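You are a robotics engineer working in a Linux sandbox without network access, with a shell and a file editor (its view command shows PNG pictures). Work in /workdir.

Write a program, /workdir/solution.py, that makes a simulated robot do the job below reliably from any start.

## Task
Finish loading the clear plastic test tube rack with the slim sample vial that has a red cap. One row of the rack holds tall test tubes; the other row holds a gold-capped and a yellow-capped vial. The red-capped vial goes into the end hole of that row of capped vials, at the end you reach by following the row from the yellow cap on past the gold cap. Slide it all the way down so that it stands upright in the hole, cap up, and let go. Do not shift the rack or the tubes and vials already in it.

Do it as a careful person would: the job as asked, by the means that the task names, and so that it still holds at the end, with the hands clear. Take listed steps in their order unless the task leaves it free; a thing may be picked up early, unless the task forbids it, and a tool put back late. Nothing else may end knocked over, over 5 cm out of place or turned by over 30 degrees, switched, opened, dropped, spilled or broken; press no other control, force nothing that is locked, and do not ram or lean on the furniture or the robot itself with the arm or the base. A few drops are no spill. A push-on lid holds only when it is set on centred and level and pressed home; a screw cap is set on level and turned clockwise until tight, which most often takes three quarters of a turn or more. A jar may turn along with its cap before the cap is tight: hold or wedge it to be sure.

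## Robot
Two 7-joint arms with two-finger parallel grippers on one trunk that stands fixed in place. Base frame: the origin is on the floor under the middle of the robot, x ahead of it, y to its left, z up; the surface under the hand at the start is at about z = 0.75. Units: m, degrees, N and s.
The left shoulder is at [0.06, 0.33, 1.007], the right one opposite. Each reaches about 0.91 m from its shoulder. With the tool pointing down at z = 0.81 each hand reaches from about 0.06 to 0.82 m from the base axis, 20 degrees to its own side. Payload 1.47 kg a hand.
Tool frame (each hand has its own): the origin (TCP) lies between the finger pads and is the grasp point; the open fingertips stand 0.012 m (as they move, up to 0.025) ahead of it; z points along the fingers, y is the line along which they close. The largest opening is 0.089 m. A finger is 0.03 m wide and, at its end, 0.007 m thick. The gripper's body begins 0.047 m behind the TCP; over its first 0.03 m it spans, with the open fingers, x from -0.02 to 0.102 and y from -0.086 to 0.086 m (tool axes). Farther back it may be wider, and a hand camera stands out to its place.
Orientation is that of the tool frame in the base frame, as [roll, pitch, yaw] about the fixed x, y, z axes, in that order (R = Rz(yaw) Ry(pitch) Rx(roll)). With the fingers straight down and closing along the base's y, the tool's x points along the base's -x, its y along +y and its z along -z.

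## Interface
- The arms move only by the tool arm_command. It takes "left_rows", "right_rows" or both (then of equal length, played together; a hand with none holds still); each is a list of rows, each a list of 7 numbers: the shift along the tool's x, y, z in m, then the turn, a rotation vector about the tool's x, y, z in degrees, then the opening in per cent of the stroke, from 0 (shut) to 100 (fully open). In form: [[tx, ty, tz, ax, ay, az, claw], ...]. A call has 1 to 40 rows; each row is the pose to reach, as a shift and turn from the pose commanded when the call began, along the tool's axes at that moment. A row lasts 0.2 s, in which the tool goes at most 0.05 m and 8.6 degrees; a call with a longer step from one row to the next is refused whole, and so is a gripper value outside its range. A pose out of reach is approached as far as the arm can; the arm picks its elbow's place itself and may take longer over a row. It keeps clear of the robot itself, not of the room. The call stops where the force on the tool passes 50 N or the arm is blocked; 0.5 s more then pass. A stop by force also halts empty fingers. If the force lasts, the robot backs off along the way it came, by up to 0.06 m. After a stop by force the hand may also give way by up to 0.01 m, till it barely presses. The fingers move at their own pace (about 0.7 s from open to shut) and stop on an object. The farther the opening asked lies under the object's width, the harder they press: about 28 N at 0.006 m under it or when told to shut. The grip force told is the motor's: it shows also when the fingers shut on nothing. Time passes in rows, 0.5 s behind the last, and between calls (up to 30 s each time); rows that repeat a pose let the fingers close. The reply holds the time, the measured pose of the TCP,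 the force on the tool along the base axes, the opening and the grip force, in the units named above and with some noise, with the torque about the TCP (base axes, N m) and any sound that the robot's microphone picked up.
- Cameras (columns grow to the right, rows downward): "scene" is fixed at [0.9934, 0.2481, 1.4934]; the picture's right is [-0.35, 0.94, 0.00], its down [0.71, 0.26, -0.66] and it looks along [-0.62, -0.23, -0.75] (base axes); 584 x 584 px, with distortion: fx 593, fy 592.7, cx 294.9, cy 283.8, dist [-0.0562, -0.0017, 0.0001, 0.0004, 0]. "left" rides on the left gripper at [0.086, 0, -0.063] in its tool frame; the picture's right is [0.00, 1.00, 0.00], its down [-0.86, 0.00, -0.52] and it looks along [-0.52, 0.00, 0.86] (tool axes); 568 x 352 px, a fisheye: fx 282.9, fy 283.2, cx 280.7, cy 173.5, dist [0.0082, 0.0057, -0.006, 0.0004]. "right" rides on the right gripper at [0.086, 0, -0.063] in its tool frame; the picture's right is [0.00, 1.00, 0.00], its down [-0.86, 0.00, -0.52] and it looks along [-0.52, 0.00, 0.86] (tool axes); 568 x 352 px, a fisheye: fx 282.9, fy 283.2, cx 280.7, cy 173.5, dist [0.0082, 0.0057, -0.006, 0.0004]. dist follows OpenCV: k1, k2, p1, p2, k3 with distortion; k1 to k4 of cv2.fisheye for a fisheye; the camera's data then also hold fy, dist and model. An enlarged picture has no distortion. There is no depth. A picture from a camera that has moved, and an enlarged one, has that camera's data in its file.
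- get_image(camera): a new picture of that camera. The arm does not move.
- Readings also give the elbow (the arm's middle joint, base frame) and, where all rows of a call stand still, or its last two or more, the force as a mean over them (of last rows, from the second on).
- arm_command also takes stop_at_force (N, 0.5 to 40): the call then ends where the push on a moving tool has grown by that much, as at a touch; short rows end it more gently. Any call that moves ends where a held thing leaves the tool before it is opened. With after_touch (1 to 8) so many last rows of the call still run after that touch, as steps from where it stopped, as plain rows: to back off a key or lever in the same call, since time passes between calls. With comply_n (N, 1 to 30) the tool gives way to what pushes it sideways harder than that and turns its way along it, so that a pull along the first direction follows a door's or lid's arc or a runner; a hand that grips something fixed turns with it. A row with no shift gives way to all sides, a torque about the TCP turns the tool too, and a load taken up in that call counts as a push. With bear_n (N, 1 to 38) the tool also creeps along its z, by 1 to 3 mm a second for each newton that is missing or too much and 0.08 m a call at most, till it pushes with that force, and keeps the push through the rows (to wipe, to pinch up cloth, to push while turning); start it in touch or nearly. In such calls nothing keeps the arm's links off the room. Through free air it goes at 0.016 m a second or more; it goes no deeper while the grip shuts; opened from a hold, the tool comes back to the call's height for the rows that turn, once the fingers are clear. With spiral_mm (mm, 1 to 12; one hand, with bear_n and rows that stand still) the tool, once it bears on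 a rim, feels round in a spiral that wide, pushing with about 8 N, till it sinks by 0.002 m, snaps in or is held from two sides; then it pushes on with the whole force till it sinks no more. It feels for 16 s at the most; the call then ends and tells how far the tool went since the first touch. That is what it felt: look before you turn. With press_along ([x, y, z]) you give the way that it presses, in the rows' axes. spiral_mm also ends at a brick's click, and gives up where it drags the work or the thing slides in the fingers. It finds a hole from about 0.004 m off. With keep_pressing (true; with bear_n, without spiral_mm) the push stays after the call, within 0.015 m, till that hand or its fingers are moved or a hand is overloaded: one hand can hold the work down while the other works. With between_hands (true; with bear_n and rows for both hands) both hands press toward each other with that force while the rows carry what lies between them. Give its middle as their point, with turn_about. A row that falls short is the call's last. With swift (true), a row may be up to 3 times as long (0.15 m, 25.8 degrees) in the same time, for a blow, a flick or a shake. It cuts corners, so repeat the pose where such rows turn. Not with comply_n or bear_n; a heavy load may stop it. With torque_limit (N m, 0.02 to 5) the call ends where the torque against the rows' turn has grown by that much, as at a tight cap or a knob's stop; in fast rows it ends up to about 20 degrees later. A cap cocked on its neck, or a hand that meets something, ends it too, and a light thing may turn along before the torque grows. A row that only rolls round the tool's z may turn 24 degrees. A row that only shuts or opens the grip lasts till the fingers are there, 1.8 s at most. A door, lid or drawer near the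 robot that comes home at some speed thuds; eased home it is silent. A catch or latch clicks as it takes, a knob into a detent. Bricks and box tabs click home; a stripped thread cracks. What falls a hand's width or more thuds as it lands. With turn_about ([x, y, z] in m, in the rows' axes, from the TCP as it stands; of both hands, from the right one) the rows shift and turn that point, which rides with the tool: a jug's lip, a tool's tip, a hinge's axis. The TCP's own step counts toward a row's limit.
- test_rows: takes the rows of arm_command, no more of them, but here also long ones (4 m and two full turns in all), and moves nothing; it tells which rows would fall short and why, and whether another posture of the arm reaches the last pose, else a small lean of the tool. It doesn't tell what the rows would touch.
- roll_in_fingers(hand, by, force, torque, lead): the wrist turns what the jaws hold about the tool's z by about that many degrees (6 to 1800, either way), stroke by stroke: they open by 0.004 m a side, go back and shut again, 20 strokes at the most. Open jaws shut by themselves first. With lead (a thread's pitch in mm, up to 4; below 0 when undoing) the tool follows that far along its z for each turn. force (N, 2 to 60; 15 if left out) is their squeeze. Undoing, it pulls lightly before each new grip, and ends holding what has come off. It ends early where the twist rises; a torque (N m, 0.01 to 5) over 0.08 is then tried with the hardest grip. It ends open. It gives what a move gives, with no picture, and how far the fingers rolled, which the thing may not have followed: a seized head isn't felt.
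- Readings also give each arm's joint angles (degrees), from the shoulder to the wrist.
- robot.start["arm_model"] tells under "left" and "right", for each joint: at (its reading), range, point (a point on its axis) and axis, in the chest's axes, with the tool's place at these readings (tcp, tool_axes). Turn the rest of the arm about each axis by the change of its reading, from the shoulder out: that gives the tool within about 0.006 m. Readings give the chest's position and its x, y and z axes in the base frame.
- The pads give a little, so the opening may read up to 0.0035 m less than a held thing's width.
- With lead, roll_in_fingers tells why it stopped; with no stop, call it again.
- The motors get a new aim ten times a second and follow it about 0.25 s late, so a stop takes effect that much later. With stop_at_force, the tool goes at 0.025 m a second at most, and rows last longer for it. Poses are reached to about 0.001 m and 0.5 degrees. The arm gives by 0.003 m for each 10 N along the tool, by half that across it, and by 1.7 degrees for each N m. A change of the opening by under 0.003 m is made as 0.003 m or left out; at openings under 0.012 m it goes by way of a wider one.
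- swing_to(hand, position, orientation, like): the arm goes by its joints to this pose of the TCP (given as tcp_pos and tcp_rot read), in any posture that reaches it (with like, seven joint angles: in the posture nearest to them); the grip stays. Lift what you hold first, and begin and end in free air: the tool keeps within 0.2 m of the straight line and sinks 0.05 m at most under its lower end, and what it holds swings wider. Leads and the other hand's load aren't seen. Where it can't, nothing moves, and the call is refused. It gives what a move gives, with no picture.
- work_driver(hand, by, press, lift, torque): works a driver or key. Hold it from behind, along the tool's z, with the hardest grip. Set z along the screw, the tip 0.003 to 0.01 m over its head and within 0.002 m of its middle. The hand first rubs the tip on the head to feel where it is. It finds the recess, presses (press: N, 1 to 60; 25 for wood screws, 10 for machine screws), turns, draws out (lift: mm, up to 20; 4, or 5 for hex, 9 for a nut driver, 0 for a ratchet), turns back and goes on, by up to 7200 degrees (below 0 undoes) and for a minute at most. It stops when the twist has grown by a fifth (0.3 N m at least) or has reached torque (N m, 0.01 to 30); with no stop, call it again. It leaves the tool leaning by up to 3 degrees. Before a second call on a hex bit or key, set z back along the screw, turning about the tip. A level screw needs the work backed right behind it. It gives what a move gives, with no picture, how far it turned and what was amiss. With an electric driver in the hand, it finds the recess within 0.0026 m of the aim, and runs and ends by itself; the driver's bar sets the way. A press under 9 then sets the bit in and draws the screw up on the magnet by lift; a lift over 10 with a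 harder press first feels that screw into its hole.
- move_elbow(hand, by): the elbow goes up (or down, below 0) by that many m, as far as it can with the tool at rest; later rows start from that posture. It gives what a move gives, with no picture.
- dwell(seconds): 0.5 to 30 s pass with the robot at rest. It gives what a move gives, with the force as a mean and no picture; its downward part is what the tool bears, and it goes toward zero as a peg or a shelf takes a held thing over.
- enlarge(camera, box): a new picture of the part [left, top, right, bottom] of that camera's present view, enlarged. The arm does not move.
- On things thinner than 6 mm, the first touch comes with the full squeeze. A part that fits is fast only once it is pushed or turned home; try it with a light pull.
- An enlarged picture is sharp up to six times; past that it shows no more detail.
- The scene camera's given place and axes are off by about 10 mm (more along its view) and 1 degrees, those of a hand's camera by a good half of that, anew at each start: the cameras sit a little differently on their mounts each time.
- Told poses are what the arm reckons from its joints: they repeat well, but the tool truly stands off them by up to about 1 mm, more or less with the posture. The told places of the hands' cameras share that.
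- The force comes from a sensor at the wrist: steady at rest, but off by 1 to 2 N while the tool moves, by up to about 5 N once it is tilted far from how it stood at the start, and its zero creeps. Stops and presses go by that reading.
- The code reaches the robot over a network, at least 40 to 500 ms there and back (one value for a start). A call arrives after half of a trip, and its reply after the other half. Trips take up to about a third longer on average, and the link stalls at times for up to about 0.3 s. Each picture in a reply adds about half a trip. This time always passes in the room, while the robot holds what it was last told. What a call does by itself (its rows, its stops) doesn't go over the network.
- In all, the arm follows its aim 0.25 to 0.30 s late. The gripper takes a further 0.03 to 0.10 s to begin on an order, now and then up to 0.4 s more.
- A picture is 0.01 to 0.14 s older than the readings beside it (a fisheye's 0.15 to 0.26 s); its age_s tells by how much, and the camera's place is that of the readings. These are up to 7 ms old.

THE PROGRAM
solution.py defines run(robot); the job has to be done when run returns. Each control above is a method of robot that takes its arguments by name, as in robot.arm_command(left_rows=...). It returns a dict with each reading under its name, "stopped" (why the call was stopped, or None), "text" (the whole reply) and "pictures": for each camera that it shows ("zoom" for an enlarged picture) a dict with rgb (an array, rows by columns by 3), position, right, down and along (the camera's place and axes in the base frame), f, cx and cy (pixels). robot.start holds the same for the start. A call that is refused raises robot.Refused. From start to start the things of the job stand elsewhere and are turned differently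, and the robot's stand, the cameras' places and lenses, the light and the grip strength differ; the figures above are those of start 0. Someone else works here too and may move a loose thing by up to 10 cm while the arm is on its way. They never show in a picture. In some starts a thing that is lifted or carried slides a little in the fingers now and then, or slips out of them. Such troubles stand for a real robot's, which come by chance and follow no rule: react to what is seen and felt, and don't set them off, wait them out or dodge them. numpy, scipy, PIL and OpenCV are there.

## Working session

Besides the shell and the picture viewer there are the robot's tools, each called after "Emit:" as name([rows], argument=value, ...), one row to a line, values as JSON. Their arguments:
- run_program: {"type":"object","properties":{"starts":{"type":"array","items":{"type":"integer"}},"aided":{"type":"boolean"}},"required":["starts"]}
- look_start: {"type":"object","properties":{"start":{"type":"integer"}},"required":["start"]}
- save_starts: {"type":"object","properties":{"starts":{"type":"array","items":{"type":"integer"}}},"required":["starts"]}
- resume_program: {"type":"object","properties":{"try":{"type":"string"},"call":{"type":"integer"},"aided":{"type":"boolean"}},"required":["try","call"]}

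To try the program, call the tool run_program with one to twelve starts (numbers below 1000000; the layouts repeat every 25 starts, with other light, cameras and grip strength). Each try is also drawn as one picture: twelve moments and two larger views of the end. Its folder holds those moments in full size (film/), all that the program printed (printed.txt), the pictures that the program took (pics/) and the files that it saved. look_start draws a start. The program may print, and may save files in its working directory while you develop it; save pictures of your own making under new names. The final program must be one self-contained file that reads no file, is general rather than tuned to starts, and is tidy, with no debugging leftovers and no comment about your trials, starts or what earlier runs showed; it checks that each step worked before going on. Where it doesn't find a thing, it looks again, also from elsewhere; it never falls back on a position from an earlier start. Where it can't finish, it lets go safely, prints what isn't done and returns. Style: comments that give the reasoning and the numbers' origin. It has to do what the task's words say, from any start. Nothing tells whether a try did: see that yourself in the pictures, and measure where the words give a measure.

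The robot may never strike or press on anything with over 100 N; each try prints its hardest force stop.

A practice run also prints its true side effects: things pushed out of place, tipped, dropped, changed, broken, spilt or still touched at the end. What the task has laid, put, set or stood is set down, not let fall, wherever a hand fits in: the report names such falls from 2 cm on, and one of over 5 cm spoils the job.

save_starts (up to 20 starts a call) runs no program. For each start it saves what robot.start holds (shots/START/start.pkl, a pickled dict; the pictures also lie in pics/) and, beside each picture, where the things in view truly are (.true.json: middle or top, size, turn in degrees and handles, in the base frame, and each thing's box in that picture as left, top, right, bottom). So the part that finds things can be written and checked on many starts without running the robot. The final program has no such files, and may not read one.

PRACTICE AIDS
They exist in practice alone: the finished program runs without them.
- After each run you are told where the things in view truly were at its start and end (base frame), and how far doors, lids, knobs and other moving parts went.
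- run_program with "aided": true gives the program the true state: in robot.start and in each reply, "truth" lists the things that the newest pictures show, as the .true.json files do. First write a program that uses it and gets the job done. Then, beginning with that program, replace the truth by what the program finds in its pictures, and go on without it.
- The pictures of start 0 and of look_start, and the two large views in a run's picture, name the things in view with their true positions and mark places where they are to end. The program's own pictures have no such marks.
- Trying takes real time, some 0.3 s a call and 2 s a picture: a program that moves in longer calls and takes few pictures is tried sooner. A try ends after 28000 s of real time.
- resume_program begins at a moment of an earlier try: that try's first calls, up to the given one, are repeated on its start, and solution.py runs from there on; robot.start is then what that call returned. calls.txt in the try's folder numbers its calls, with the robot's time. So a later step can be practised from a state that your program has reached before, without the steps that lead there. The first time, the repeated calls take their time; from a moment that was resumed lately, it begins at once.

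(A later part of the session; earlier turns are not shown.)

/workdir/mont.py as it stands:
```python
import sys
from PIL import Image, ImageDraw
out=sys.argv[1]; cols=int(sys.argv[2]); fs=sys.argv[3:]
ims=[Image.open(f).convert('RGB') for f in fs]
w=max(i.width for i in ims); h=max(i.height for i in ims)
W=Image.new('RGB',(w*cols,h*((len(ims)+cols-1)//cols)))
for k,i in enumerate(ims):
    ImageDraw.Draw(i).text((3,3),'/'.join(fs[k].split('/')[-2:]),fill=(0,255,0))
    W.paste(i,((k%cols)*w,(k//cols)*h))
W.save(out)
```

Emit:
run_program(starts=[1,2,9,15,17,22,23,24], aided=true)

```text
start 1: the program ran to its end; ended at 41 s after 34 calls; force stops 0; side effects: none; picture: runs/006_start1/film.png
truly, at the start (base frame, m): red-capped sample vial middle [0.372, -0.048, 0.789], turned -155.0 degrees; front left rack hole top [0.724, 0.04, 0.757], turned 86.0 degrees; square sample cap middle [0.372, -0.048, 0.831], turned -155.0 degrees; toner cap middle [0.701, -0.264, 0.918], turned 178.0 degrees; test tube middle [0.7, 0.117, 0.832], turned 90.0 degrees; test tube middle [0.698, 0.092, 0.832], turned 90.0 degrees; test tube middle [0.702, 0.142, 0.832], turned 90.0 degrees; test tube middle [0.696, 0.067, 0.832], turned 90.0 degrees; test tube middle [0.703, 0.167, 0.832], turned 90.0 degrees; square sample cap middle [0.731, 0.14, 0.842], turned 86.0 degrees
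truly, at the end (base frame, m): red-capped sample vial middle [0.725, 0.04, 0.796], turned -140.0 degrees; front left rack hole top [0.724, 0.04, 0.757], turned 86.0 degrees; square sample cap middle [0.725, 0.04, 0.838], turned -140.0 degrees; test tube middle [0.696, 0.067, 0.832], turned 90.0 degrees; test tube middle [0.698, 0.092, 0.832], turned 90.0 degrees; dropper cap middle [0.746, -0.001, 0.806], turned 125.0 degrees; wide sample cap middle [0.727, 0.09, 0.82], turned 90.0 degrees; dropper cap middle [0.766, 0.034, 0.804], turned 120.0 degrees; test tube middle [0.7, 0.117, 0.832], turned 90.0 degrees; square sample cap middle [0.731, 0.14, 0.842], turned 86.0 degrees; test tube middle [0.702, 0.142, 0.832], turned 90.0 degrees; test tube middle [0.703, 0.167, 0.832], turned 90.0 degrees; gold-capped sample vial middle [0.727, 0.09, 0.787], turned 90.0 degrees; dropper bottle middle [0.746, -0.001, 0.785], turned 125.0 degrees; test tube rack middle [0.714, 0.104, 0.786], turned 86.0 degrees; dropper bottle middle [0.766, 0.034, 0.783], turned 120.0 degrees
1  0.3 -0. ] [ 0.   0.  -0.1] [-3.1, -22.6, 66.4, 161.3, 59.6, -6.0, -18.3] None [0.2, 0.4, 0.2] 0.0499 t 19.1 
    v1_0 vial [0.372, -0.048, 0.789] -155.0 0 in tool [-62.1   0.3  85.5]
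    v1z vial [0.372, -0.048, 0.789] -155.0 0 in tool [-62.1   0.3  85.5]
go [ 0.3653 -0.0511  0.8444] err [-0.3  0.   0.1] [ 0.07  0.03 -0.14] [-6.0, 12.8, 72.2, 158.5, 65.1, -39.1, -33.4] None [0.4, 0.4, 0.0] 0.0499 t 21.5 
    v2z vial [0.372, -0.048, 0.789] -155.0 0 in tool [-29.8   0.2  47.4]
grip 0.0136 27.6
    v3z vial [0.372, -0.048, 0.79] -155.0 1 in tool [-29.    0.2  46.7]
go [ 0.3653 -0.0511  0.8844] err [ 0.4 -0.4  0.3] [ 0.07  0.03 -0.04] [-5.0, -17.0, 69.9, 159.7, 68.4, -11.1, -27.2] None [0.4, 0.2, 0.1] 0.0136 t 24.2 
    v4z vial [0.373, -0.048, 0.83] -155.0 1 in tool [-29.   -0.   47.1]
go [ 0.6184 -0.0497  0.9514] err [-0.1  0.2 -0.5] [ 0.   0.  -0.1] [-20.2, 17.9, 46.7, 122.4, -5.4, 6.8, -14.2] None [0.1, 0.3, 0.1] 0.0136 t 26.8 
    v5z vial [0.625, -0.045, 0.896] -140.0 1 in tool [-29.1   0.8  47.2]
go [0.7184 0.0353 0.9514] err [ 0.2 -0.1 -0.6] [-0.12  0.03 -0.16] [6.0, 38.1, 27.1, 88.2, -16.2, 18.5, -4.1] None [0.1, 0.3, -0.4] 0.0136 t 28.9 
go [0.7184 0.0353 0.9214] err [ 0.3 -0.2 -0. ] [-0.06  0.08 -0.2 ] [6.9, 40.3, 25.5, 89.4, -17.1, 14.9, -3.6] None [0.4, 0.2, 0.1] 0.0136 t 29.9 
    v6z vial [0.725, 0.039, 0.867] -140.0 1 in tool [-29.3   1.   46.4]
    v6w vial [0.725, 0.039, 0.867] -140.0 1 in tool [-29.3   1.   46.4]
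go [0.7184 0.0353 0.8564] err [ 0.   0.  -0.7] [-0.06  0.08 -0.2 ] [9.5, 46.3, 21.6, 90.2, -18.8, 7.6, -2.6] None [0.6, 0.3, 0.2] 0.0136 t 33.4 
go [0.7184 0.0353 0.8464] err [0.5 0.3 4.7] [ 0.   0.  -0.2] [9.7, 46.9, 21.3, 90.0, -18.9, 7.2, -2.6] stopped in row 9 (right hand): the force on the tool changed by as much as was asked; the commanded pose now lies on the row's line, as far along as the tool got [0.3, 0.3, 0.8] 0.0136 t 35.8 
stopped in row 9 (right hand): the force on the tool changed by as much as was asked; the commanded pose now lies on the row's line, as far along as the tool got
    v8z vial [0.725, 0.04, 0.796] -140.0 1 in tool [-29.7   0.5  47. ]
grip 0.024 0.1
go [0.6942 0.0151 0.9193] err [-0.3 -0.3 -0.4] [0. 0. 0.] [3.3, 35.1, 27.1, 99.0, -16.4, 10.8, -4.1] None [0.5, 0.3, -0.1] 0.024 t 39.2 
go [0.7188 0.0356 0.9809] err [-0.7  0.1 -0.3] [-0.01  0.13  0.06] [5.4, 36.0, 28.3, 86.5, -14.9, 22.4, -4.8] None [0.5, 0.2, 0.1] 0.024 t 40.4 
    v9 vial [0.725, 0.04, 0.796] -140.0 0 in tool [-112.     1.4  147. ]

start 2: the program ran to its end; ended at 41 s after 34 calls; force stops 0; side effects: none; picture: runs/006_start2/film.png
truly, at the start (base frame, m): red-capped sample vial middle [0.381, -0.04, 0.789], turned 136.0 degrees; front left rack hole top [0.724, 0.04, 0.757], turned 86.0 degrees; toner cap middle [0.701, -0.264, 0.918], turned 178.0 degrees; square sample cap middle [0.381, -0.04, 0.831], turned 136.0 degrees; toner bottle middle [0.701, -0.264, 0.835], turned 178.0 degrees; sample cap middle [0.733, -0.239, 0.815], turned 90.0 degrees; flacon cap middle [0.679, -0.179, 0.764], turned 93.0 degrees; sample cap middle [0.742, -0.261, 0.814], turned 90.0 degrees; wide sample cap middle [0.758, -0.26, 0.813], turned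 90.0 degrees; lettered box lid middle [0.572, -0.504, 0.778], turned 91.0 degrees; white-capped sample tube middle [0.733, -0.239, 0.781], turned 90.0 degrees; yellow-capped sample tube middle [0.742, -0.261, 0.781], turned 90.0 degrees; flacon cap middle [0.683, -0.071, 0.764], turned 84.0 degrees; green perfume flacon middle [0.731, -0.176, 0.764], turned 93.0 degrees; wide frosted sample tube middle [0.758, -0.26, 0.78], turned 90.0 degrees; flat gift box middle [0.572, -0.504, 0.77], turned 91.0 degrees
truly, at the end (base frame, m): red-capped sample vial middle [0.725, 0.04, 0.796], turned 130.0 degrees; front left rack hole top [0.724, 0.04, 0.757], turned 86.0 degrees; square sample cap middle [0.725, 0.04, 0.838], turned 130.0 degrees; test tube middle [0.696, 0.067, 0.832], turned 90.0 degrees; test tube middle [0.698, 0.092, 0.832], turned 90.0 degrees; dropper cap middle [0.747, 0.0, 0.806], turned 125.0 degrees; wide sample cap middle [0.727, 0.09, 0.82], turned 90.0 degrees; dropper cap middle [0.766, 0.035, 0.804], turned 120.0 degrees; test tube middle [0.7, 0.117, 0.832], turned 90.0 degrees; square sample cap middle [0.731, 0.14, 0.842], turned 86.0 degrees; test tube middle [0.702, 0.142, 0.832], turned 90.0 degrees; test tube middle [0.703, 0.167, 0.832], turned 90.0 degrees; gold-capped sample vial middle [0.727, 0.09, 0.787], turned 90.0 degrees; dropper bottle middle [0.747, 0.0, 0.785], turned 125.0 degrees; test tube rack middle [0.713, 0.104, 0.786], turned 86.0 degrees; dropper bottle middle [0.766, 0.035, 0.783], turned 120.0 degrees
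0.06 -0.06] [-141.5, 11.8, 171.4, 163.5, -40.0, -13.6, 25.8] None [0.1, -0.7, -0.6] 0.0502 t 20.4 
    v1_0 vial [0.381, -0.04, 0.789] 136.0 0 in tool [-62.   -0.1  85. ]
    v1z vial [0.381, -0.04, 0.789] 136.0 0 in tool [-62.   -0.1  85. ]
go [ 0.3759 -0.0453  0.8444] err [-0.1  0.3 -0.2] [-0.05 -0.06  0.04] [-140.1, -0.6, 176.4, 166.0, -13.8, -26.8, 4.9] None [-0.1, -0.8, -0.2] 0.0502 t 22.4 
    v2z vial [0.381, -0.04, 0.789] 136.0 0 in tool [-30.    0.2  46.9]
grip 0.0135 21.0
    v3z vial [0.381, -0.04, 0.79] 136.0 0 in tool [-29.2   0.1  46.1]
go [ 0.3759 -0.0453  0.8844] err [ 0.   0.3 -0.2] [-0.05 -0.06  0.04] [-126.1, 11.0, 163.3, 166.2, -11.2, -15.4, 2.2] None [-0.1, -0.7, -0.7] 0.0135 t 24.9 
    v4z vial [0.381, -0.04, 0.83] 136.0 0 in tool [-29.4   0.1  46.1]
go [ 0.6184 -0.0497  0.9514] err [ 0.1 -0.2 -0.2] [ 0.06  0.05 -0.14] [-26.9, 20.7, 52.5, 121.8, -19.4, 7.5, -3.3] None [-0.1, -0.3, -0.8] 0.0135 t 27.6 
    v5z vial [0.625, -0.045, 0.897] 130.0 1 in tool [-28.6   0.5  46.7]
go [0.7184 0.0353 0.9514] err [-0.6  0.   0.4] [ 0.06 -0.08 -0.2 ] [0.4, 40.1, 34.2, 87.7, -27.0, 19.8, 2.9] None [0.1, -0.7, -0.8] 0.0135 t 29.7 
go [0.7184 0.0353 0.9214] err [-0.3  0.4 -0.2] [ 0.06 -0.08 -0.2 ] [1.8, 42.3, 31.8, 88.8, -28.3, 16.1, 4.0] None [-0.1, -0.8, -0.8] 0.0135 t 30.7 
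    v6z vial [0.725, 0.04, 0.867] 130.0 1 in tool [-28.8   1.1  46.6]
    v6w vial [0.724, 0.04, 0.867] 130.0 1 in tool [-29.3   0.5  46.2]
go [0.7184 0.0353 0.8564] err [-0.6  0.1  0.4] [ 0.   0.  -0.2] [5.4, 47.7, 26.1, 89.4, -30.7, 8.9, 6.1] None [-0.2, -0.7, -0.6] 0.0135 t 34.1 
go [0.7184 0.0353 0.8464] err [-0.3  0.   3.9] [ 0.   0.  -0.3] [5.7, 48.3, 25.5, 89.3, -30.9, 8.3, 6.2] stopped in row 10 (right hand): the force on the tool changed by as much as was asked; the commanded pose now lies on the row's line, as far along as the tool got [-0.2, -0.5, 0.1] 0.0135 t 36.8 
stopped in row 10 (right hand): the force on the tool changed by as much as was asked; the commanded pose now lies on the row's line, as far along as the tool got
    v8z vial [0.724, 0.04, 0.796] 130.0 1 in tool [-29.1   0.2  46.4]
grip 0.0241 0.1
go [0.6934 0.0148 0.9184] err [-0.3 -0.8 -1. ] [0. 0. 0.] [-1.9, 37.0, 32.5, 98.5, -27.6, 11.7, 4.0] None [-0.1, -0.5, -0.9] 0.0241 t 40.1 
go [0.7181 0.0353 0.9801] err [ 0.2 -0.4 -0.3] [-0.01  0.13  0.16] [-0.1, 38.2, 35.5, 86.1, -24.5, 23.4, 1.1] None [-0.1, -0.5, -1.0] 0.0241 t 41.3 
    v9 vial [0.725, 0.04, 0.796] 130.0 0 in tool [-111.4    0.6  146.4]

start 9: the program ran to its end; ended at 43 s after 33 calls; force stops 0; side effects: none; picture: runs/006_start9/film.png
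truly, at the start (base frame, m): red-capped sample vial middle [0.521, -0.092, 0.789], turned -160.0 degrees; front left rack hole top [0.724, -0.01, 0.757], turned 86.0 degrees; square sample cap middle [0.521, -0.092, 0.831], turned -160.0 degrees; toner cap middle [0.701, -0.314, 0.918], turned 178.0 degrees; test tube middle [0.703, 0.117, 0.832], turned 90.0 degrees; test tube middle [0.702, 0.092, 0.832], turned 90.0 degrees; test tube middle [0.7, 0.067, 0.832], turned 90.0 degrees; test tube middle [0.698, 0.042, 0.832], turned 90.0 degrees
truly, at the end (base frame, m): red-capped sample vial middle [0.715, -0.017, 0.855], turned -140.0 degrees; front left rack hole top [0.724, -0.01, 0.757], turned 86.0 degrees; square sample cap middle [0.715, -0.017, 0.897], turned -140.0 degrees; test tube middle [0.696, 0.017, 0.832], turned 90.0 degrees; test tube middle [0.698, 0.042, 0.832], turned 90.0 degrees; dropper cap middle [0.747, -0.05, 0.806], turned 125.0 degrees; wide sample cap middle [0.727, 0.04, 0.82], turned 90.0 degrees; dropper cap middle [0.766, -0.015, 0.804], turned 120.0 degrees; test tube middle [0.7, 0.067, 0.832], turned 90.0 degrees; square sample cap middle [0.731, 0.09, 0.842], turned 86.0 degrees; test tube middle [0.702, 0.092, 0.832], turned 90.0 degrees; test tube middle [0.703, 0.117, 0.832], turned 90.0 degrees; dropper bottle middle [0.747, -0.05, 0.785], turned 125.0 degrees; gold-capped sample vial middle [0.727, 0.04, 0.787], turned 90.0 degrees; test tube rack middle [0.713, 0.054, 0.786], turned 86.0 degrees; dropper bottle middle [0.766, -0.015, 0.783], turned 120.0 degrees
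 -0.4  162.3]
go [ 0.5141 -0.0945  0.8944] err [-0.1 -0.3  0.7] [ 0.03 -0.09 -0.  ] [-108.8, -5.6, 126.0, 136.4, -90.7, -5.2, 91.6] None [-0.3, 0.4, 0.5] 0.05 t 21.6 
    v1_0 vial [0.521, -0.092, 0.789] -160.0 0 in tool [-62.6  -0.2  86. ]
    v1z vial [0.521, -0.092, 0.789] -160.0 0 in tool [-62.6  -0.2  86. ]
go [ 0.5141 -0.0945  0.8444] err [-0.2  0.2  0.6] [ 0.03 -0.09 -0.  ] [-144.6, -12.5, 166.8, 127.1, -139.2, -0.8, 143.0] None [0.1, 0.2, 0.5] 0.05 t 24.5 
    v2z vial [0.521, -0.092, 0.789] -160.0 0 in tool [-30.4   0.3  47.6]
grip 0.0135 26.7
    v3z vial [0.521, -0.092, 0.789] -160.0 0 in tool [-29.9   0.2  47.5]
go [ 0.5141 -0.0945  0.8844] err [-0.2  0.1  0.1] [ 0.   0.  -0.1] [-111.9, -9.8, 129.7, 130.0, -115.6, -7.6, 119.4] None [0.3, -0.1, -0.4] 0.0135 t 28.2 
    v4z vial [0.521, -0.092, 0.829] -160.0 0 in tool [-29.9   0.2  47.3]
go [ 0.6184 -0.0997  0.9514] err [ 0.8 -0.6 -0.1] [ 0.18  0.02 -0.17] [-138.0, -29.8, 137.4, 95.5, -113.9, -42.7, 105.6] None [-0.1, 0.4, -0.2] 0.0135 t 30.5 
    v5z vial [0.625, -0.095, 0.896] -141.0 0 in tool [-29.6  -0.2  47.4]
go [ 0.7184 -0.0147  0.9514] err [-9.3 -7.5 -0.6] [ 0.06 -0.08 -0.  ] [-149.7, -67.5, 120.8, 28.6, -103.2, -63.5, 141.4] None [-0.1, 0.1, 0.1] 0.0135 t 33.3 
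go [ 0.7184 -0.0147  0.9214] err [-9.6 -8.1 -0. ] [ 0.13 -0.15  0.  ] [-142.6, -64.7, 120.8, 46.9, -98.9, -58.8, 129.3] None [-0.4, 0.3, -0.1] 0.0135 t 34.5 
    v6z vial [0.715, -0.018, 0.866] -140.0 0 in tool [-29.8   0.3  47.4]
    v6w vial [0.715, -0.018, 0.866] -140.0 0 in tool [-29.8   0.3  47.4]
go [ 0.7184 -0.0147  0.8564] err [-9.9 -7.5 54.3] [ 0.12 -0.03  0.06] [-141.7, -64.9, 121.0, 49.3, -97.9, -57.8, 127.3] stopped in row 4 (right hand): the force on the tool changed by as much as was asked; the commanded pose now lies on the row's line, as far along as the tool got [-0.5, 0.1, 0.5] 0.0135 t 37.0 
stopped in row 4 (right hand): the force on the tool changed by as much as was asked; the commanded pose now lies on the row's line, as far along as the tool got
    v8z vial [0.715, -0.018, 0.855] -140.0 0 in tool [-30.    1.   47.6]
grip 0.024 0.1
go [ 0.684  -0.0431  0.9789] err [ 0.7 -0.  -0.5] [0. 0. 0.] [-137.2, -56.5, 116.2, 57.7, -99.8, -62.9, 125.4] None [-0.4, -0.2, -0.3] 0.024 t 41.0 
go [ 0.7086 -0.0223  1.0407] err [-14.1 -12.1 -36.7] [-0.12  0.03 -0.06] [-149.9, -63.7, 116.0, 27.3, -101.3, -69.4, 143.4] None [-0.3, 0.0, -0.3] 0.024 t 42.2 
    v9 vial [0.715, -0.017, 0.855] -140.0 0 in tool [-75.2  -0.2 131.4]

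start 15: the program ran to its end; ended at 53 s after 34 calls; force stops 0; side effects: none; picture: runs/006_start15/film.png
truly, at the start (base frame, m): red-capped sample vial middle [0.365, -0.083, 0.789], turned 117.0 degrees; front left rack hole top [0.724, -0.01, 0.757], turned 86.0 degrees; square sample cap middle [0.365, -0.083, 0.831], turned 117.0 degrees; test tube middle [0.702, 0.092, 0.832], turned 90.0 degrees; test tube middle [0.703, 0.117, 0.832], turned 90.0 degrees; test tube middle [0.7, 0.067, 0.832], turned 90.0 degrees; test tube middle [0.698, 0.042, 0.832], turned 90.0 degrees; test tube middle [0.696, 0.017, 0.832], turned 90.0 degrees; toner cap middle [0.701, -0.314, 0.918], turned 178.0 degrees; square sample cap middle [0.731, 0.09, 0.842], turned 86.0 degrees; wide sample cap middle [0.727, 0.04, 0.82], turned 90.0 degrees
truly, at the end (base frame, m): red-capped sample vial middle [0.724, -0.01, 0.796], turned 130.0 degrees; front left rack hole top [0.724, -0.01, 0.757], turned 86.0 degrees; square sample cap middle [0.724, -0.01, 0.838], turned 130.0 degrees; test tube middle [0.696, 0.017, 0.832], turned 90.0 degrees; test tube middle [0.698, 0.042, 0.832], turned 90.0 degrees; dropper cap middle [0.747, -0.05, 0.806], turned 125.0 degrees; wide sample cap middle [0.727, 0.04, 0.82], turned 90.0 degrees; dropper cap middle [0.766, -0.015, 0.804], turned 120.0 degrees; test tube middle [0.7, 0.067, 0.832], turned 90.0 degrees; square sample cap middle [0.731, 0.09, 0.842], turned 86.0 degrees; test tube middle [0.702, 0.092, 0.832], turned 90.0 degrees; test tube middle [0.703, 0.117, 0.832], turned 90.0 degrees; gold-capped sample vial middle [0.727, 0.04, 0.787], turned 90.0 degrees; dropper bottle middle [0.747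, -0.05, 0.785], turned 125.0 degrees; test tube rack middle [0.713, 0.054, 0.786], turned 86.0 degrees; dropper bottle middle [0.766, -0.015, 0.783], turned 120.0 degrees
.8, 13.5, 90.1] None [-0.1, -0.4, 0.0] 0.0502 t 23.7 
    v1_0 vial [0.365, -0.083, 0.789] 117.0 0 in tool [-61.8  -0.2  85.8]
    v1z vial [0.365, -0.083, 0.789] 117.0 0 in tool [-61.8  -0.2  85.8]
go [ 0.3585 -0.0863  0.8444] err [ 0.3 -0.7  0.6] [0.02 0.12 0.06] [-109.1, 13.6, 141.1, 157.1, -124.1, 12.2, 123.7] None [-0.3, -0.5, -0.1] 0.0502 t 26.9 
    v2z vial [0.365, -0.083, 0.789] 117.0 0 in tool [-30.3  -0.7  47.7]
grip 0.0137 27.4
    v3z vial [0.365, -0.083, 0.789] 117.0 0 in tool [-30.1  -0.3  47.7]
go [ 0.3585 -0.0863  0.8844] err [ 0.3 -0.1  0.2] [0.02 0.12 0.06] [-119.4, 22.4, 149.5, 161.0, -100.3, 11.9, 97.1] None [-0.2, -0.2, -0.3] 0.0137 t 31.4 
    v4z vial [0.365, -0.083, 0.829] 117.0 0 in tool [-30.2  -0.1  47.2]
go [ 0.6184 -0.0997  0.9514] err [0.5 0.1 0.8] [-0.12 -0.1   0.07] [-49.9, 29.4, 70.5, 123.3, -42.7, 12.2, 8.0] None [-0.3, 0.2, -0.1] 0.0137 t 34.8 
    v5z vial [0.624, -0.095, 0.897] 130.0 0 in tool [-30.2  -0.4  46.7]
go [ 0.7184 -0.0147  0.9514] err [ 0.   0.5 -0. ] [-0.12 -0.1   0.07] [-18.0, 44.2, 52.0, 92.1, -45.2, 23.2, 9.6] None [-0.5, -0.2, -0.3] 0.0137 t 37.6 
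go [ 0.7184 -0.0147  0.9214] err [-0.5 -0.5 -0.6] [-0.12  0.03  0.04] [-17.0, 46.6, 49.8, 92.9, -49.2, 20.3, 12.4] None [-0.2, -0.4, 0.0] 0.0137 t 39.1 
    v6z vial [0.723, -0.01, 0.866] 130.0 0 in tool [-29.6  -0.8  46.7]
    v6w vial [0.723, -0.01, 0.866] 130.0 0 in tool [-29.6  -0.8  46.7]
go [ 0.7184 -0.0147  0.8564] err [-0.6  0.1 -0.4] [-0.06 -0.05  0.14] [-11.9, 50.8, 41.3, 92.8, -53.8, 12.7, 16.5] None [-0.2, -0.3, 0.0] 0.0137 t 43.6 
go [ 0.7184 -0.0147  0.8464] err [-0.1 -0.3  5. ] [-0.12  0.03  0.14] [-11.6, 51.2, 40.7, 92.7, -54.0, 12.2, 16.7] stopped in row 9 (right hand): the force on the tool changed by as much as was asked; the commanded pose now lies on the row's line, as far along as the tool got [-0.2, -0.3, 0.9] 0.0137 t 46.4 
stopped in row 9 (right hand): the force on the tool changed by as much as was asked; the commanded pose now lies on the row's line, as far along as the tool got
    v8z vial [0.724, -0.01, 0.796] 130.0 0 in tool [-29.7  -0.2  47.4]
grip 0.0239 0.1
go [ 0.6938 -0.0356  0.9198] err [-0.8  0.7 -0.1] [ 0.06 -0.08 -0.  ] [-21.6, 41.4, 50.1, 101.6, -48.0, 15.9, 12.7] None [-0.3, -0.4, 0.0] 0.0239 t 50.8 
go [ 0.7184 -0.015   0.9814] err [ 0.5  0.  -0.3] [ 0.  -0.  -0.1] [-19.0, 42.5, 54.5, 90.6, -42.2, 26.7, 7.5] None [0.2, -0.6, 0.0] 0.0239 t 52.3 
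    v9 vial [0.724, -0.01, 0.796] 130.0 0 in tool [-113.3   -0.8  146.6]

start 17: the program ran to its end; ended at 42 s after 34 calls; force stops 0; side effects: none; picture: runs/006_start17/film.png
truly, at the start (base frame, m): red-capped sample vial middle [0.553, 0.062, 0.789], turned 130.0 degrees; front left rack hole top [0.774, 0.09, 0.757], turned 86.0 degrees; square sample cap middle [0.553, 0.062, 0.831], turned 130.0 degrees; toner cap middle [0.751, -0.214, 0.918], turned 178.0 degrees
truly, at the end (base frame, m): red-capped sample vial middle [0.774, 0.091, 0.796], turned 130.0 degrees; front left rack hole top [0.774, 0.09, 0.757], turned 86.0 degrees; square sample cap middle [0.774, 0.091, 0.838], turned 130.0 degrees; test tube middle [0.746, 0.117, 0.832], turned 90.0 degrees; test tube middle [0.748, 0.142, 0.832], turned 90.0 degrees; dropper cap middle [0.796, 0.05, 0.806], turned 125.0 degrees; wide sample cap middle [0.777, 0.14, 0.82], turned 90.0 degrees; dropper cap middle [0.816, 0.085, 0.804], turned 120.0 degrees; test tube middle [0.75, 0.167, 0.832], turned 90.0 degrees; square sample cap middle [0.781, 0.19, 0.842], turned 86.0 degrees; test tube middle [0.752, 0.192, 0.832], turned 90.0 degrees; test tube middle [0.753, 0.217, 0.832], turned 90.0 degrees; gold-capped sample vial middle [0.777, 0.14, 0.787], turned 90.0 degrees; dropper bottle middle [0.796, 0.05, 0.785], turned 125.0 degrees; test tube rack middle [0.763, 0.154, 0.786], turned 86.0 degrees; dropper bottle middle [0.816, 0.085, 0.783], turned 120.0 degrees
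r [0.2 0.2 0.6] [-0.01  0.13 -0.04] [11.6, 21.5, 21.1, 120.3, -55.4, 0.3, 44.0] None [0.3, -0.1, 0.0] 0.0499 t 19.9 
    v1_0 vial [0.553, 0.062, 0.789] 130.0 0 in tool [-62.6   0.2  85.8]
    v1z vial [0.553, 0.062, 0.789] 130.0 0 in tool [-62.6   0.2  85.8]
go [0.5474 0.0573 0.8444] err [0.2 0.  0.1] [-0.01  0.13 -0.04] [34.7, 27.7, -6.6, 116.1, -71.5, -10.0, 64.7] None [-0.3, 0.0, 0.0] 0.0499 t 22.4 
    v2z vial [0.553, 0.062, 0.789] 130.0 0 in tool [-30.1  -0.1  47.2]
grip 0.0137 26.2
    v3z vial [0.553, 0.062, 0.79] 130.0 1 in tool [-29.1  -0.4  46.5]
go [0.5474 0.0573 0.8844] err [-0.6  0.2 -0. ] [-0.07  0.2   0.06] [13.0, 22.8, 19.2, 119.4, -61.4, -0.4, 49.6] None [-0.1, -0.4, 0.3] 0.0137 t 25.2 
    v4z vial [0.553, 0.062, 0.83] 130.0 1 in tool [-29.    0.6  46.7]
go [6.684e-01 3.000e-04 9.514e-01] err [ 0.1 -0.3  0.6] [ 0.12 -0.03  0.06] [-16.1, 33.9, 47.5, 103.8, -39.0, 15.9, 11.9] None [-0.2, -0.4, 0.2] 0.0137 t 27.2 
    v5z vial [0.674, 0.005, 0.897] 130.0 1 in tool [-29.7  -0.2  46.9]
go [0.7684 0.0853 0.9514] err [ 0.2 -0.6 -0.2] [ 0.12 -0.03  0.06] [7.1, 57.8, 40.4, 59.8, -38.3, 33.2, 5.0] None [-0.2, -0.3, 0.3] 0.0137 t 29.5 
go [0.7684 0.0853 0.9214] err [-0.1 -0.2 -0.6] [ 0.12 -0.03  0.06] [7.2, 59.5, 38.8, 61.5, -39.2, 29.6, 5.9] None [-0.2, -0.1, 0.0] 0.0137 t 30.6 
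    v6z vial [0.774, 0.09, 0.866] 130.0 1 in tool [-29.5  -0.   46.8]
    v6w vial [0.774, 0.09, 0.866] 130.0 1 in tool [-29.5  -0.   46.8]
go [0.7684 0.0853 0.8564] err [ 0.1 -0.3 -0.4] [ 0.12 -0.03  0.06] [7.6, 65.0, 36.9, 62.1, -43.4, 23.8, 8.5] None [0.1, -0.1, 0.4] 0.0137 t 34.2 
go [0.7684 0.0853 0.8464] err [ 0.4 -0.3  4.7] [ 0.12 -0.03  0.06] [7.8, 65.5, 36.6, 61.9, -43.4, 23.3, 8.5] stopped in row 9 (right hand): the force on the tool changed by as much as was asked; the commanded pose now lies on the row's line, as far along as the tool got [0.0, 0.1, 1.2] 0.0137 t 36.8 
stopped in row 9 (right hand): the force on the tool changed by as much as was asked; the commanded pose now lies on the row's line, as far along as the tool got
    v8z vial [0.775, 0.09, 0.796] 130.0 1 in tool [-29.4   0.2  47.3]
grip 0.024 0.0
go [0.7442 0.0642 0.9192] err [-0.3 -0.   0.2] [0. 0. 0.] [1.5, 52.8, 39.5, 75.0, -41.4, 24.2, 9.9] None [-0.2, -0.2, 0.0] 0.024 t 40.3 
go [0.7688 0.085  0.981 ] err [-0.5  1.6  0. ] [-0.01  0.13  0.06] [7.7, 56.6, 41.6, 56.9, -37.0, 37.2, 3.7] None [-0.1, 0.0, 0.0] 0.024 t 41.6 
    v9 vial [0.774, 0.091, 0.796] 130.0 0 in tool [-113.4    0.8  146.3]

start 22: the program ran to its end; ended at 50 s after 34 calls; force stops 0; side effects: none; picture: runs/006_start22/film.png
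truly, at the start (base frame, m): red-capped sample vial middle [0.333, -0.024, 0.789], turned 37.0 degrees; front left rack hole top [0.724, 0.04, 0.757], turned 86.0 degrees; square sample cap middle [0.333, -0.024, 0.831], turned 37.0 degrees; toner cap middle [0.701, -0.264, 0.918], turned 178.0 degrees; toner bottle middle [0.701, -0.264, 0.835], turned 178.0 degrees; flacon cap middle [0.679, -0.179, 0.764], turned 93.0 degrees; sample cap middle [0.733, -0.239, 0.815], turned 90.0 degrees; flacon cap middle [0.683, -0.071, 0.764], turned 84.0 degrees; sample cap middle [0.742, -0.261, 0.814], turned 90.0 degrees; test tube middle [0.696, 0.067, 0.832], turned 90.0 degrees; wide sample cap middle [0.758, -0.26, 0.813], turned 90.0 degrees; white-capped sample tube middle [0.733, -0.239, 0.781], turned 90.0 degrees; dropper cap middle [0.747, 0.0, 0.806], turned 125.0 degrees; green perfume flacon middle [0.731, -0.176, 0.764], turned 93.0 degrees; test tube middle [0.698, 0.092, 0.832], turned 90.0 degrees; yellow-capped sample tube middle [0.742, -0.261, 0.781], turned 90.0 degrees
truly, at the end (base frame, m): red-capped sample vial middle [0.724, 0.04, 0.796], turned 40.0 degrees; front left rack hole top [0.724, 0.04, 0.757], turned 86.0 degrees; square sample cap middle [0.724, 0.04, 0.838], turned 40.0 degrees; test tube middle [0.696, 0.067, 0.832], turned 90.0 degrees; test tube middle [0.698, 0.092, 0.832], turned 90.0 degrees; dropper cap middle [0.747, 0.0, 0.806], turned 125.0 degrees; wide sample cap middle [0.727, 0.09, 0.82], turned 90.0 degrees; dropper cap middle [0.766, 0.035, 0.804], turned 120.0 degrees; test tube middle [0.7, 0.117, 0.832], turned 90.0 degrees; square sample cap middle [0.731, 0.14, 0.842], turned 86.0 degrees; test tube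 middle [0.702, 0.142, 0.832], turned 90.0 degrees; test tube middle [0.703, 0.167, 0.832], turned 90.0 degrees; gold-capped sample vial middle [0.727, 0.09, 0.787], turned 90.0 degrees; dropper bottle middle [0.747, 0.0, 0.785], turned 125.0 degrees; test tube rack middle [0.713, 0.104, 0.786], turned 86.0 degrees; dropper bottle middle [0.766, 0.035, 0.783], turned 120.0 degrees
-0.3 -0.1  0.7] [ 0.06 -0.08  0.  ] [0.3, -29.3, 68.9, 157.6, 95.9, 3.9, -56.8] None [0.0, 0.0, 0.2] 0.05 t 22.1 
    v1_0 vial [0.333, -0.024, 0.789] 37.0 0 in tool [-62.5   0.1  86.1]
    v1z vial [0.333, -0.024, 0.789] 37.0 0 in tool [-62.5   0.1  86.1]
go [ 0.3271 -0.0284  0.8444] err [ 0.4  0.3 -0. ] [-0.   -0.13 -0.06] [-20.5, -38.8, 89.8, 154.3, 122.8, 14.4, -76.0] None [-0.1, -0.1, 0.2] 0.05 t 25.2 
    v2z vial [0.333, -0.024, 0.789] 37.0 0 in tool [-30.4  -0.   46.8]
grip 0.0137 21.1
    v3z vial [0.333, -0.024, 0.79] 37.0 0 in tool [-29.8   0.   46.2]
go [ 0.3271 -0.0284  0.8844] err [-0.2  0.5 -0. ] [-0.   -0.13 -0.06] [-4.3, -27.4, 73.5, 155.4, 106.2, 2.7, -67.2] None [-0.1, 0.0, 0.6] 0.0137 t 29.0 
    v4z vial [0.333, -0.024, 0.829] 37.0 0 in tool [-30.2   0.5  47. ]
go [ 0.6184 -0.0497  0.9514] err [ 0.1  0.1 -0.5] [-0.07  0.2   0.16] [-15.9, 16.6, 43.0, 122.3, 3.0, 7.1, -21.0] None [0.1, -0.1, 0.5] 0.0137 t 32.8 
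    v5z vial [0.624, -0.046, 0.896] 40.0 0 in tool [-30.1   0.9  46.4]
go [0.7184 0.0353 0.9514] err [-0.7  0.5  0.5] [-0.13  0.15  0.1 ] [9.1, 37.0, 23.3, 88.4, -9.9, 18.3, -8.5] None [-0.2, -0.1, 0.1] 0.0137 t 35.5 
go [0.7184 0.0353 0.9214] err [-0.2 -0.5 -0.6] [-0.13  0.15  0.1 ] [9.6, 39.4, 22.3, 89.7, -10.6, 14.6, -8.5] None [-0.2, -0.1, 0.2] 0.0137 t 36.8 
    v6z vial [0.723, 0.039, 0.866] 40.0 0 in tool [-30.2  -0.1  46.2]
    v6w vial [0.723, 0.039, 0.867] 40.0 0 in tool [-29.5  -0.1  45.4]
go [0.7184 0.0353 0.8564] err [0.  0.4 0.2] [-0.13  0.15  0.1 ] [11.6, 45.6, 19.5, 90.5, -11.9, 7.4, -8.1] None [0.1, -0.2, 0.1] 0.0137 t 41.2 
go [0.7184 0.0353 0.8464] err [0.3 0.1 5.1] [-0.13  0.15  0.1 ] [11.7, 46.2, 19.4, 90.3, -12.0, 7.0, -8.2] stopped in row 9 (right hand): the force on the tool changed by as much as was asked; the commanded pose now lies on the row's line, as far along as the tool got [0.0, -0.2, 1.0] 0.0137 t 43.9 
stopped in row 9 (right hand): the force on the tool changed by as much as was asked; the commanded pose now lies on the row's line, as far along as the tool got
    v8z vial [0.724, 0.04, 0.796] 40.0 0 in tool [-30.1  -0.1  47.1]
grip 0.0239 0.1
go [0.6941 0.0148 0.9198] err [-0.6 -0.1 -0.5] [0. 0. 0.] [5.9, 34.2, 24.4, 99.3, -9.8, 10.6, -9.3] None [0.1, -0.2, 0.1] 0.0239 t 48.0 
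go [0.7186 0.0354 0.9814] err [-0.4 -0.4  0.2] [0. 0. 0.] [8.4, 35.0, 24.5, 86.6, -9.3, 22.1, -8.7] None [-0.1, -0.3, 0.3] 0.0239 t 49.7 
    v9 vial [0.724, 0.04, 0.796] 40.0 0 in tool [-1.129e+02 -1.000e-01  1.475e+02]

start 23: the program ran to its end; ended at 41 s after 34 calls; force stops 0; side effects: none; picture: runs/006_start23/film.png
truly, at the start (base frame, m): red-capped sample vial middle [0.322, 0.0, 0.789], turned -90.0 degrees; front left rack hole top [0.724, 0.09, 0.757], turned 86.0 degrees; square sample cap middle [0.322, 0.0, 0.831], turned -90.0 degrees; test tube middle [0.703, 0.217, 0.832], turned 90.0 degrees; test tube middle [0.702, 0.192, 0.832], turned 90.0 degrees; test tube middle [0.7, 0.167, 0.832], turned 90.0 degrees; test tube middle [0.698, 0.142, 0.832], turned 90.0 degrees; square sample cap middle [0.731, 0.19, 0.842], turned 86.0 degrees; test tube middle [0.696, 0.117, 0.832], turned 90.0 degrees; large storage basket middle [0.576, 0.532, 0.83], turned 89.0 degrees; white wiping cloth middle [0.575, 0.47, 0.754], its own corners [[0.638, 0.413, 0.754], [0.621, 0.542, 0.754], [0.512, 0.527, 0.754], [0.53, 0.398, 0.755]], 100% lying open; wide sample cap middle [0.727, 0.14, 0.82], turned 90.0 degrees; slim glass vial middle [0.73, 0.396, 0.819], turned 88.0 degrees; yellow-capped sample vial middle [0.731, 0.19, 0.798], turned 86.0 degrees; sample cap middle [0.55, 0.57, 0.818], turned 90.0 degrees; test tube rack middle [0.713, 0.154, 0.786], turned 86.0 degrees
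truly, at the end (base frame, m): red-capped sample vial middle [0.724, 0.09, 0.796], turned -50.0 degrees; front left rack hole top [0.724, 0.09, 0.757], turned 86.0 degrees; square sample cap middle [0.724, 0.09, 0.838], turned -50.0 degrees; test tube middle [0.696, 0.117, 0.832], turned 90.0 degrees; test tube middle [0.698, 0.142, 0.832], turned 90.0 degrees; dropper cap middle [0.746, 0.049, 0.806], turned 125.0 degrees; wide sample cap middle [0.727, 0.14, 0.82], turned 90.0 degrees; dropper cap middle [0.766, 0.084, 0.804], turned 120.0 degrees; test tube middle [0.7, 0.167, 0.832], turned 90.0 degrees; square sample cap middle [0.731, 0.19, 0.842], turned 86.0 degrees; test tube middle [0.702, 0.192, 0.832], turned 90.0 degrees; test tube middle [0.703, 0.217, 0.832], turned 90.0 degrees; gold-capped sample vial middle [0.727, 0.14, 0.787], turned 90.0 degrees; dropper bottle middle [0.746, 0.049, 0.785], turned 125.0 degrees; test tube rack middle [0.714, 0.154, 0.786], turned 86.0 degrees; dropper bottle middle [0.766, 0.084, 0.783], turned 120.0 degrees
, -28.6, 67.6, 152.1, -25.0, 24.2, 87.9] None [1.0, -0.6, -3.5] 0.05 t 19.1 
    v1_0 vial [0.322, 0.0, 0.789] -90.0 0 in tool [-62.   -0.   85.2]
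    v1z vial [0.322, 0.0, 0.789] -90.0 0 in tool [-62.   -0.   85.2]
go [0.3147 0.     0.8444] err [-0.1 -0.7 -0. ] [-0.23 -0.1  -0.19] [-19.3, -29.8, 84.7, 153.4, -28.7, 15.5, 95.8] None [1.1, -0.6, -3.3] 0.05 t 21.3 
    v2z vial [0.322, 0.0, 0.789] -90.0 0 in tool [-30.   -0.9  47.1]
grip 0.0135 27.6
    v3z vial [0.322, 0.0, 0.79] -90.0 0 in tool [-29.1  -0.3  46.6]
go [0.3147 0.     0.8844] err [-0.7 -0.4 -0.4] [-0.08  0.1   0.04] [-5.2, -28.5, 70.1, 152.9, -25.9, 22.1, 89.3] None [1.0, -0.4, -3.9] 0.0135 t 24.0 
    v4z vial [0.322, 0.0, 0.829] -90.0 0 in tool [-29.1  -0.5  47.3]
go [6.184e-01 3.000e-04 9.514e-01] err [-0.5 -0.2  0.6] [-0.13  0.15 -0.1 ] [-144.4, -16.3, 176.4, 115.4, 33.5, 10.4, -38.4] None [0.6, 0.0, -2.1] 0.0135 t 27.1 
    v5z vial [0.624, 0.005, 0.897] -50.0 0 in tool [-29.2   0.2  47.3]
go [0.7184 0.0853 0.9514] err [ 0.2 -0.3  0.5] [-0.13  0.15 -0.1 ] [-128.0, -43.9, 151.5, 77.0, 47.0, 28.6, -37.4] None [0.7, 0.0, -2.1] 0.0135 t 29.3 
go [0.7184 0.0853 0.9214] err [-0.2 -0.9 -0.3] [-0.07  0.2  -0.14] [-128.7, -45.8, 153.5, 78.2, 50.0, 25.4, -40.6] None [0.6, 0.2, -1.9] 0.0135 t 30.3 
    v6z vial [0.724, 0.089, 0.866] -50.0 0 in tool [-29.6   0.3  47.1]
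    v6w vial [0.724, 0.09, 0.866] -50.0 0 in tool [-29.1  -0.5  47.5]
go [0.7184 0.0853 0.8564] err [-0.3 -0.2 -0.2] [-0.13  0.28 -0.04] [-127.7, -52.6, 152.9, 77.4, 61.7, 21.9, -49.5] None [0.8, 0.4, -1.7] 0.0135 t 33.8 
go [0.7184 0.0853 0.8464] err [ 0.2 -0.5  5. ] [-0.13  0.28 -0.04] [-128.0, -53.1, 153.2, 77.2, 62.3, 21.6, -50.0] stopped in row 9 (right hand): the force on the tool changed by as much as was asked; the commanded pose now lies on the row's line, as far along as the tool got [0.7, 0.4, -1.1] 0.0135 t 36.3 
stopped in row 9 (right hand): the force on the tool changed by as much as was asked; the commanded pose now lies on the row's line, as far along as the tool got
    v8z vial [0.724, 0.09, 0.796] -50.0 0 in tool [-29.6  -0.4  47.4]
grip 0.024 0.1
go [0.6942 0.0642 0.9197] err [-0.8 -0.6 -0.9] [ 0.13 -0.15  0.  ] [-122.3, -41.4, 147.6, 87.7, 59.5, 24.3, -49.1] None [0.4, 0.1, -1.7] 0.024 t 39.9 
go [0.7186 0.0848 0.9812] err [-0.4 -0.5 -0.8] [ 0.13 -0.15  0.  ] [-122.5, -44.6, 141.5, 75.0, 53.2, 34.7, -38.7] None [0.5, 0.4, -1.7] 0.024 t 41.2 
    v9 vial [0.724, 0.09, 0.796] -50.0 0 in tool [-112.1   -0.4  146.7]

start 24: the program ran to its end; ended at 40 s after 34 calls; force stops 0; side effects: none; picture: runs/006_start24/film.png
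truly, at the start (base frame, m): red-capped sample vial middle [0.496, 0.054, 0.789], turned 97.0 degrees; front left rack hole top [0.724, 0.09, 0.757], turned 86.0 degrees; square sample cap middle [0.496, 0.054, 0.831], turned 97.0 degrees; toner cap middle [0.701, -0.214, 0.918], turned 178.0 degrees; test tube middle [0.703, 0.217, 0.832], turned 90.0 degrees; test tube middle [0.702, 0.192, 0.832], turned 90.0 degrees; test tube middle [0.7, 0.167, 0.832], turned 90.0 degrees; test tube middle [0.698, 0.142, 0.832], turned 90.0 degrees; test tube middle [0.696, 0.117, 0.832], turned 90.0 degrees; square sample cap middle [0.731, 0.19, 0.842], turned 86.0 degrees; large storage basket middle [0.576, 0.532, 0.83], turned 89.0 degrees; white wiping cloth middle [0.575, 0.47, 0.754], its own corners [[0.638, 0.414, 0.754], [0.62, 0.542, 0.754], [0.511, 0.527, 0.754], [0.529, 0.398, 0.755]], 100% lying open; toner bottle middle [0.701, -0.214, 0.835], turned 178.0 degrees; wide sample cap middle [0.727, 0.14, 0.82], turned 90.0 degrees
truly, at the end (base frame, m): red-capped sample vial middle [0.725, 0.09, 0.796], turned 130.0 degrees; front left rack hole top [0.724, 0.09, 0.757], turned 86.0 degrees; square sample cap middle [0.725, 0.09, 0.838], turned 130.0 degrees; test tube middle [0.696, 0.117, 0.832], turned 90.0 degrees; test tube middle [0.698, 0.142, 0.832], turned 90.0 degrees; dropper cap middle [0.746, 0.05, 0.806], turned 125.0 degrees; wide sample cap middle [0.727, 0.14, 0.82], turned 90.0 degrees; dropper cap middle [0.766, 0.085, 0.804], turned 120.0 degrees; test tube middle [0.7, 0.167, 0.832], turned 90.0 degrees; square sample cap middle [0.731, 0.19, 0.842], turned 86.0 degrees; test tube middle [0.702, 0.192, 0.832], turned 90.0 degrees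; test tube middle [0.703, 0.217, 0.832], turned 90.0 degrees; gold-capped sample vial middle [0.727, 0.14, 0.787], turned 90.0 degrees; dropper bottle middle [0.746, 0.05, 0.785], turned 125.0 degrees; test tube rack middle [0.713, 0.154, 0.786], turned 86.0 degrees; dropper bottle middle [0.766, 0.085, 0.783], turned 120.0 degrees
rr [-0.3  0.3 -0.3] [ 0.08  0.01 -0.04] [22.7, 13.7, 24.2, 123.1, -72.7, 30.1, 98.8] None [0.5, 0.5, 0.5] 0.0501 t 19.1 
    v1_0 vial [0.496, 0.054, 0.789] 97.0 0 in tool [-61.7   0.5  85.4]
    v1z vial [0.496, 0.054, 0.789] 97.0 0 in tool [-61.7   0.5  85.4]
go [0.4887 0.0531 0.8444] err [ 0.4  0.1 -0.3] [ 0.08  0.01 -0.04] [24.8, 20.2, 21.7, 122.1, -83.7, 29.7, 109.4] None [0.4, 0.4, 0.3] 0.0501 t 21.1 
    v2z vial [0.496, 0.054, 0.789] 97.0 0 in tool [-30.1   0.1  46.7]
grip 0.0137 27.5
    v3z vial [0.496, 0.054, 0.79] 97.0 0 in tool [-29.5  -0.1  46. ]
go [0.4887 0.0531 0.8844] err [-0.6 -0.5 -0.2] [-0.01  0.1  -0.1 ] [23.3, 14.8, 23.5, 123.2, -74.8, 29.9, 100.9] None [0.6, 0.4, 0.2] 0.0137 t 23.8 
    v4z vial [0.495, 0.053, 0.83] 97.0 0 in tool [-29.5   0.4  46. ]
go [6.184e-01 3.000e-04 9.514e-01] err [0.4 0.  0.2] [-0.05 -0.18 -0.13] [-20.1, 26.1, 50.4, 114.7, -40.6, 11.3, 17.7] None [0.2, 0.5, 0.4] 0.0137 t 25.9 
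    v5z vial [0.624, 0.005, 0.896] 130.0 1 in tool [-30.5  -0.4  47. ]
go [0.7184 0.0853 0.9514] err [ 0.2 -0.1 -0.7] [ 0.01 -0.13 -0.06] [2.3, 48.1, 40.7, 77.9, -42.2, 26.2, 14.2] None [0.0, 0.7, 0.4] 0.0137 t 28.1 
go [0.7184 0.0853 0.9214] err [ 0.  -0.2 -0.5] [ 0.01 -0.13 -0.06] [3.3, 49.8, 38.2, 79.1, -43.8, 22.7, 15.8] None [0.3, 0.6, 0.1] 0.0137 t 29.1 
    v6z vial [0.724, 0.089, 0.866] 130.0 1 in tool [-30.2   0.5  46.4]
    v6w vial [0.724, 0.089, 0.866] 130.0 1 in tool [-30.2   0.5  46.4]
go [0.7184 0.0853 0.8564] err [ 0.  -0.2 -0.1] [ 0.01 -0.13 -0.06] [6.5, 54.7, 32.2, 79.3, -46.9, 15.7, 19.1] None [0.2, 0.6, 0.4] 0.0137 t 32.6 
go [0.7184 0.0853 0.8464] err [ 0.6 -0.1  5.3] [ 0.01 -0.13 -0.06] [6.7, 55.1, 31.8, 79.2, -47.0, 15.3, 19.2] stopped in row 9 (right hand): the force on the tool changed by as much as was asked; the commanded pose now lies on the row's line, as far along as the tool got [0.3, 0.6, 1.2] 0.0137 t 34.9 
stopped in row 9 (right hand): the force on the tool changed by as much as was asked; the commanded pose now lies on the row's line, as far along as the tool got
    v8z vial [0.724, 0.089, 0.796] 130.0 1 in tool [-31.1   0.2  46.6]
grip 0.0241 0.0
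go [0.6942 0.0646 0.9198] err [-0.4 -1.1 -0.3] [0. 0. 0.] [-0.1, 43.4, 37.3, 89.8, -43.3, 17.6, 17.7] None [0.2, 0.3, 0.0] 0.0241 t 38.3 
go [0.7189 0.0852 0.9816] err [-0.2 -0.7 -0.7] [-0.01  0.13 -0.04] [2.6, 45.7, 41.2, 76.4, -38.2, 29.3, 11.4] None [0.2, 0.6, -0.1] 0.0241 t 39.5 
    v9 vial [0.725, 0.09, 0.796] 130.0 0 in tool [-112.4   -0.2  147. ]
```

```bash
cd /workdir/runs; python3 ../mont.py ../pics/a.png 3 006_start9/x_c{0,1,2}.png 006_start17/x_c{0,1,2}.png 006_start2/x_v6w.png 006_start22/x_v6w.png 006_start23/x_v9.png; python3 - <<'E'
import pickle,numpy as np
for s in (1,2,15,17):
    L=pickle.load(open(f'006_start{s}/log.pkl','rb'))
    for n,o in L:
        if n in('c0w','c0','v1_0','v1z','v6z','v6w'):
            p=list(o['pictures'].values())[0]; print(s,n,p['position'],p['along'],o.get('right_tcp_pos'),o.get('t'))
E
```

```text
1 c0w [ 0.6989 -0.0381  1.0999] [ 0.0627  0.5217 -0.8508] None None
1 c0 [ 0.6988 -0.038   1.1001] [ 0.0628  0.5216 -0.8509] None None
1 v1_0 [ 0.3895 -0.0408  0.9979] [ 0.139   0.0654 -0.9881] None None
1 v1z [ 0.3894 -0.0407  0.998 ] [ 0.1391  0.0655 -0.9881] None None
1 v6z [0.7397 0.0505 1.025 ] [ 0.1168  0.0977 -0.9884] None None
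1 v6w [0.7397 0.0504 1.025 ] [ 0.1168  0.0977 -0.9884] None None
2 c0w [ 0.6985 -0.0383  1.1002] [ 0.0624  0.5194 -0.8523] None None
2 c0 [ 0.6984 -0.0383  1.1003] [ 0.0625  0.5193 -0.8524] None None
2 v1_0 [ 0.3944 -0.0278  0.9978] [ 0.1076  0.1082 -0.9883] None None
2 v1z [ 0.3941 -0.0278  0.9977] [ 0.1075  0.1081 -0.9883] None None
2 v6z [0.7383 0.0505 1.0248] [ 0.1188  0.0981 -0.988 ] None None
2 v6w [0.7382 0.0504 1.0249] [ 0.1186  0.098  -0.988 ] None None
15 c0w [ 0.6956 -0.0869  1.0998] [ 0.063   0.5188 -0.8525] None None
15 c0 [ 0.6955 -0.0869  1.0999] [ 0.0629  0.5186 -0.8527] None None
15 v1_0 [ 0.379  -0.075   0.9982] [ 0.1358  0.0686 -0.9884] None None
15 v1z [ 0.3791 -0.0751  0.9983] [ 0.136   0.0686 -0.9883] None None
15 v6z [0.7357 0.0015 1.0251] [ 0.1186  0.0956 -0.9884] None None
15 v6w [0.7357 0.0015 1.0252] [ 0.1188  0.0956 -0.9883] None None
17 c0w [0.7455 0.0119 1.0996] [ 0.0628  0.524  -0.8494] None None
17 c0 [0.7453 0.0122 1.0998] [ 0.0626  0.5237 -0.8496] None None
17 v1_0 [0.5648 0.074  0.9979] [ 0.1142  0.0991 -0.9885] None None
17 v1z [0.5648 0.074  0.9978] [ 0.1138  0.0988 -0.9886] None None
17 v6z [0.7858 0.101  1.0244] [ 0.1177  0.1022 -0.9878] None None
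17 v6w [0.7858 0.101  1.0245] [ 0.1176  0.1024 -0.9878] None None
```

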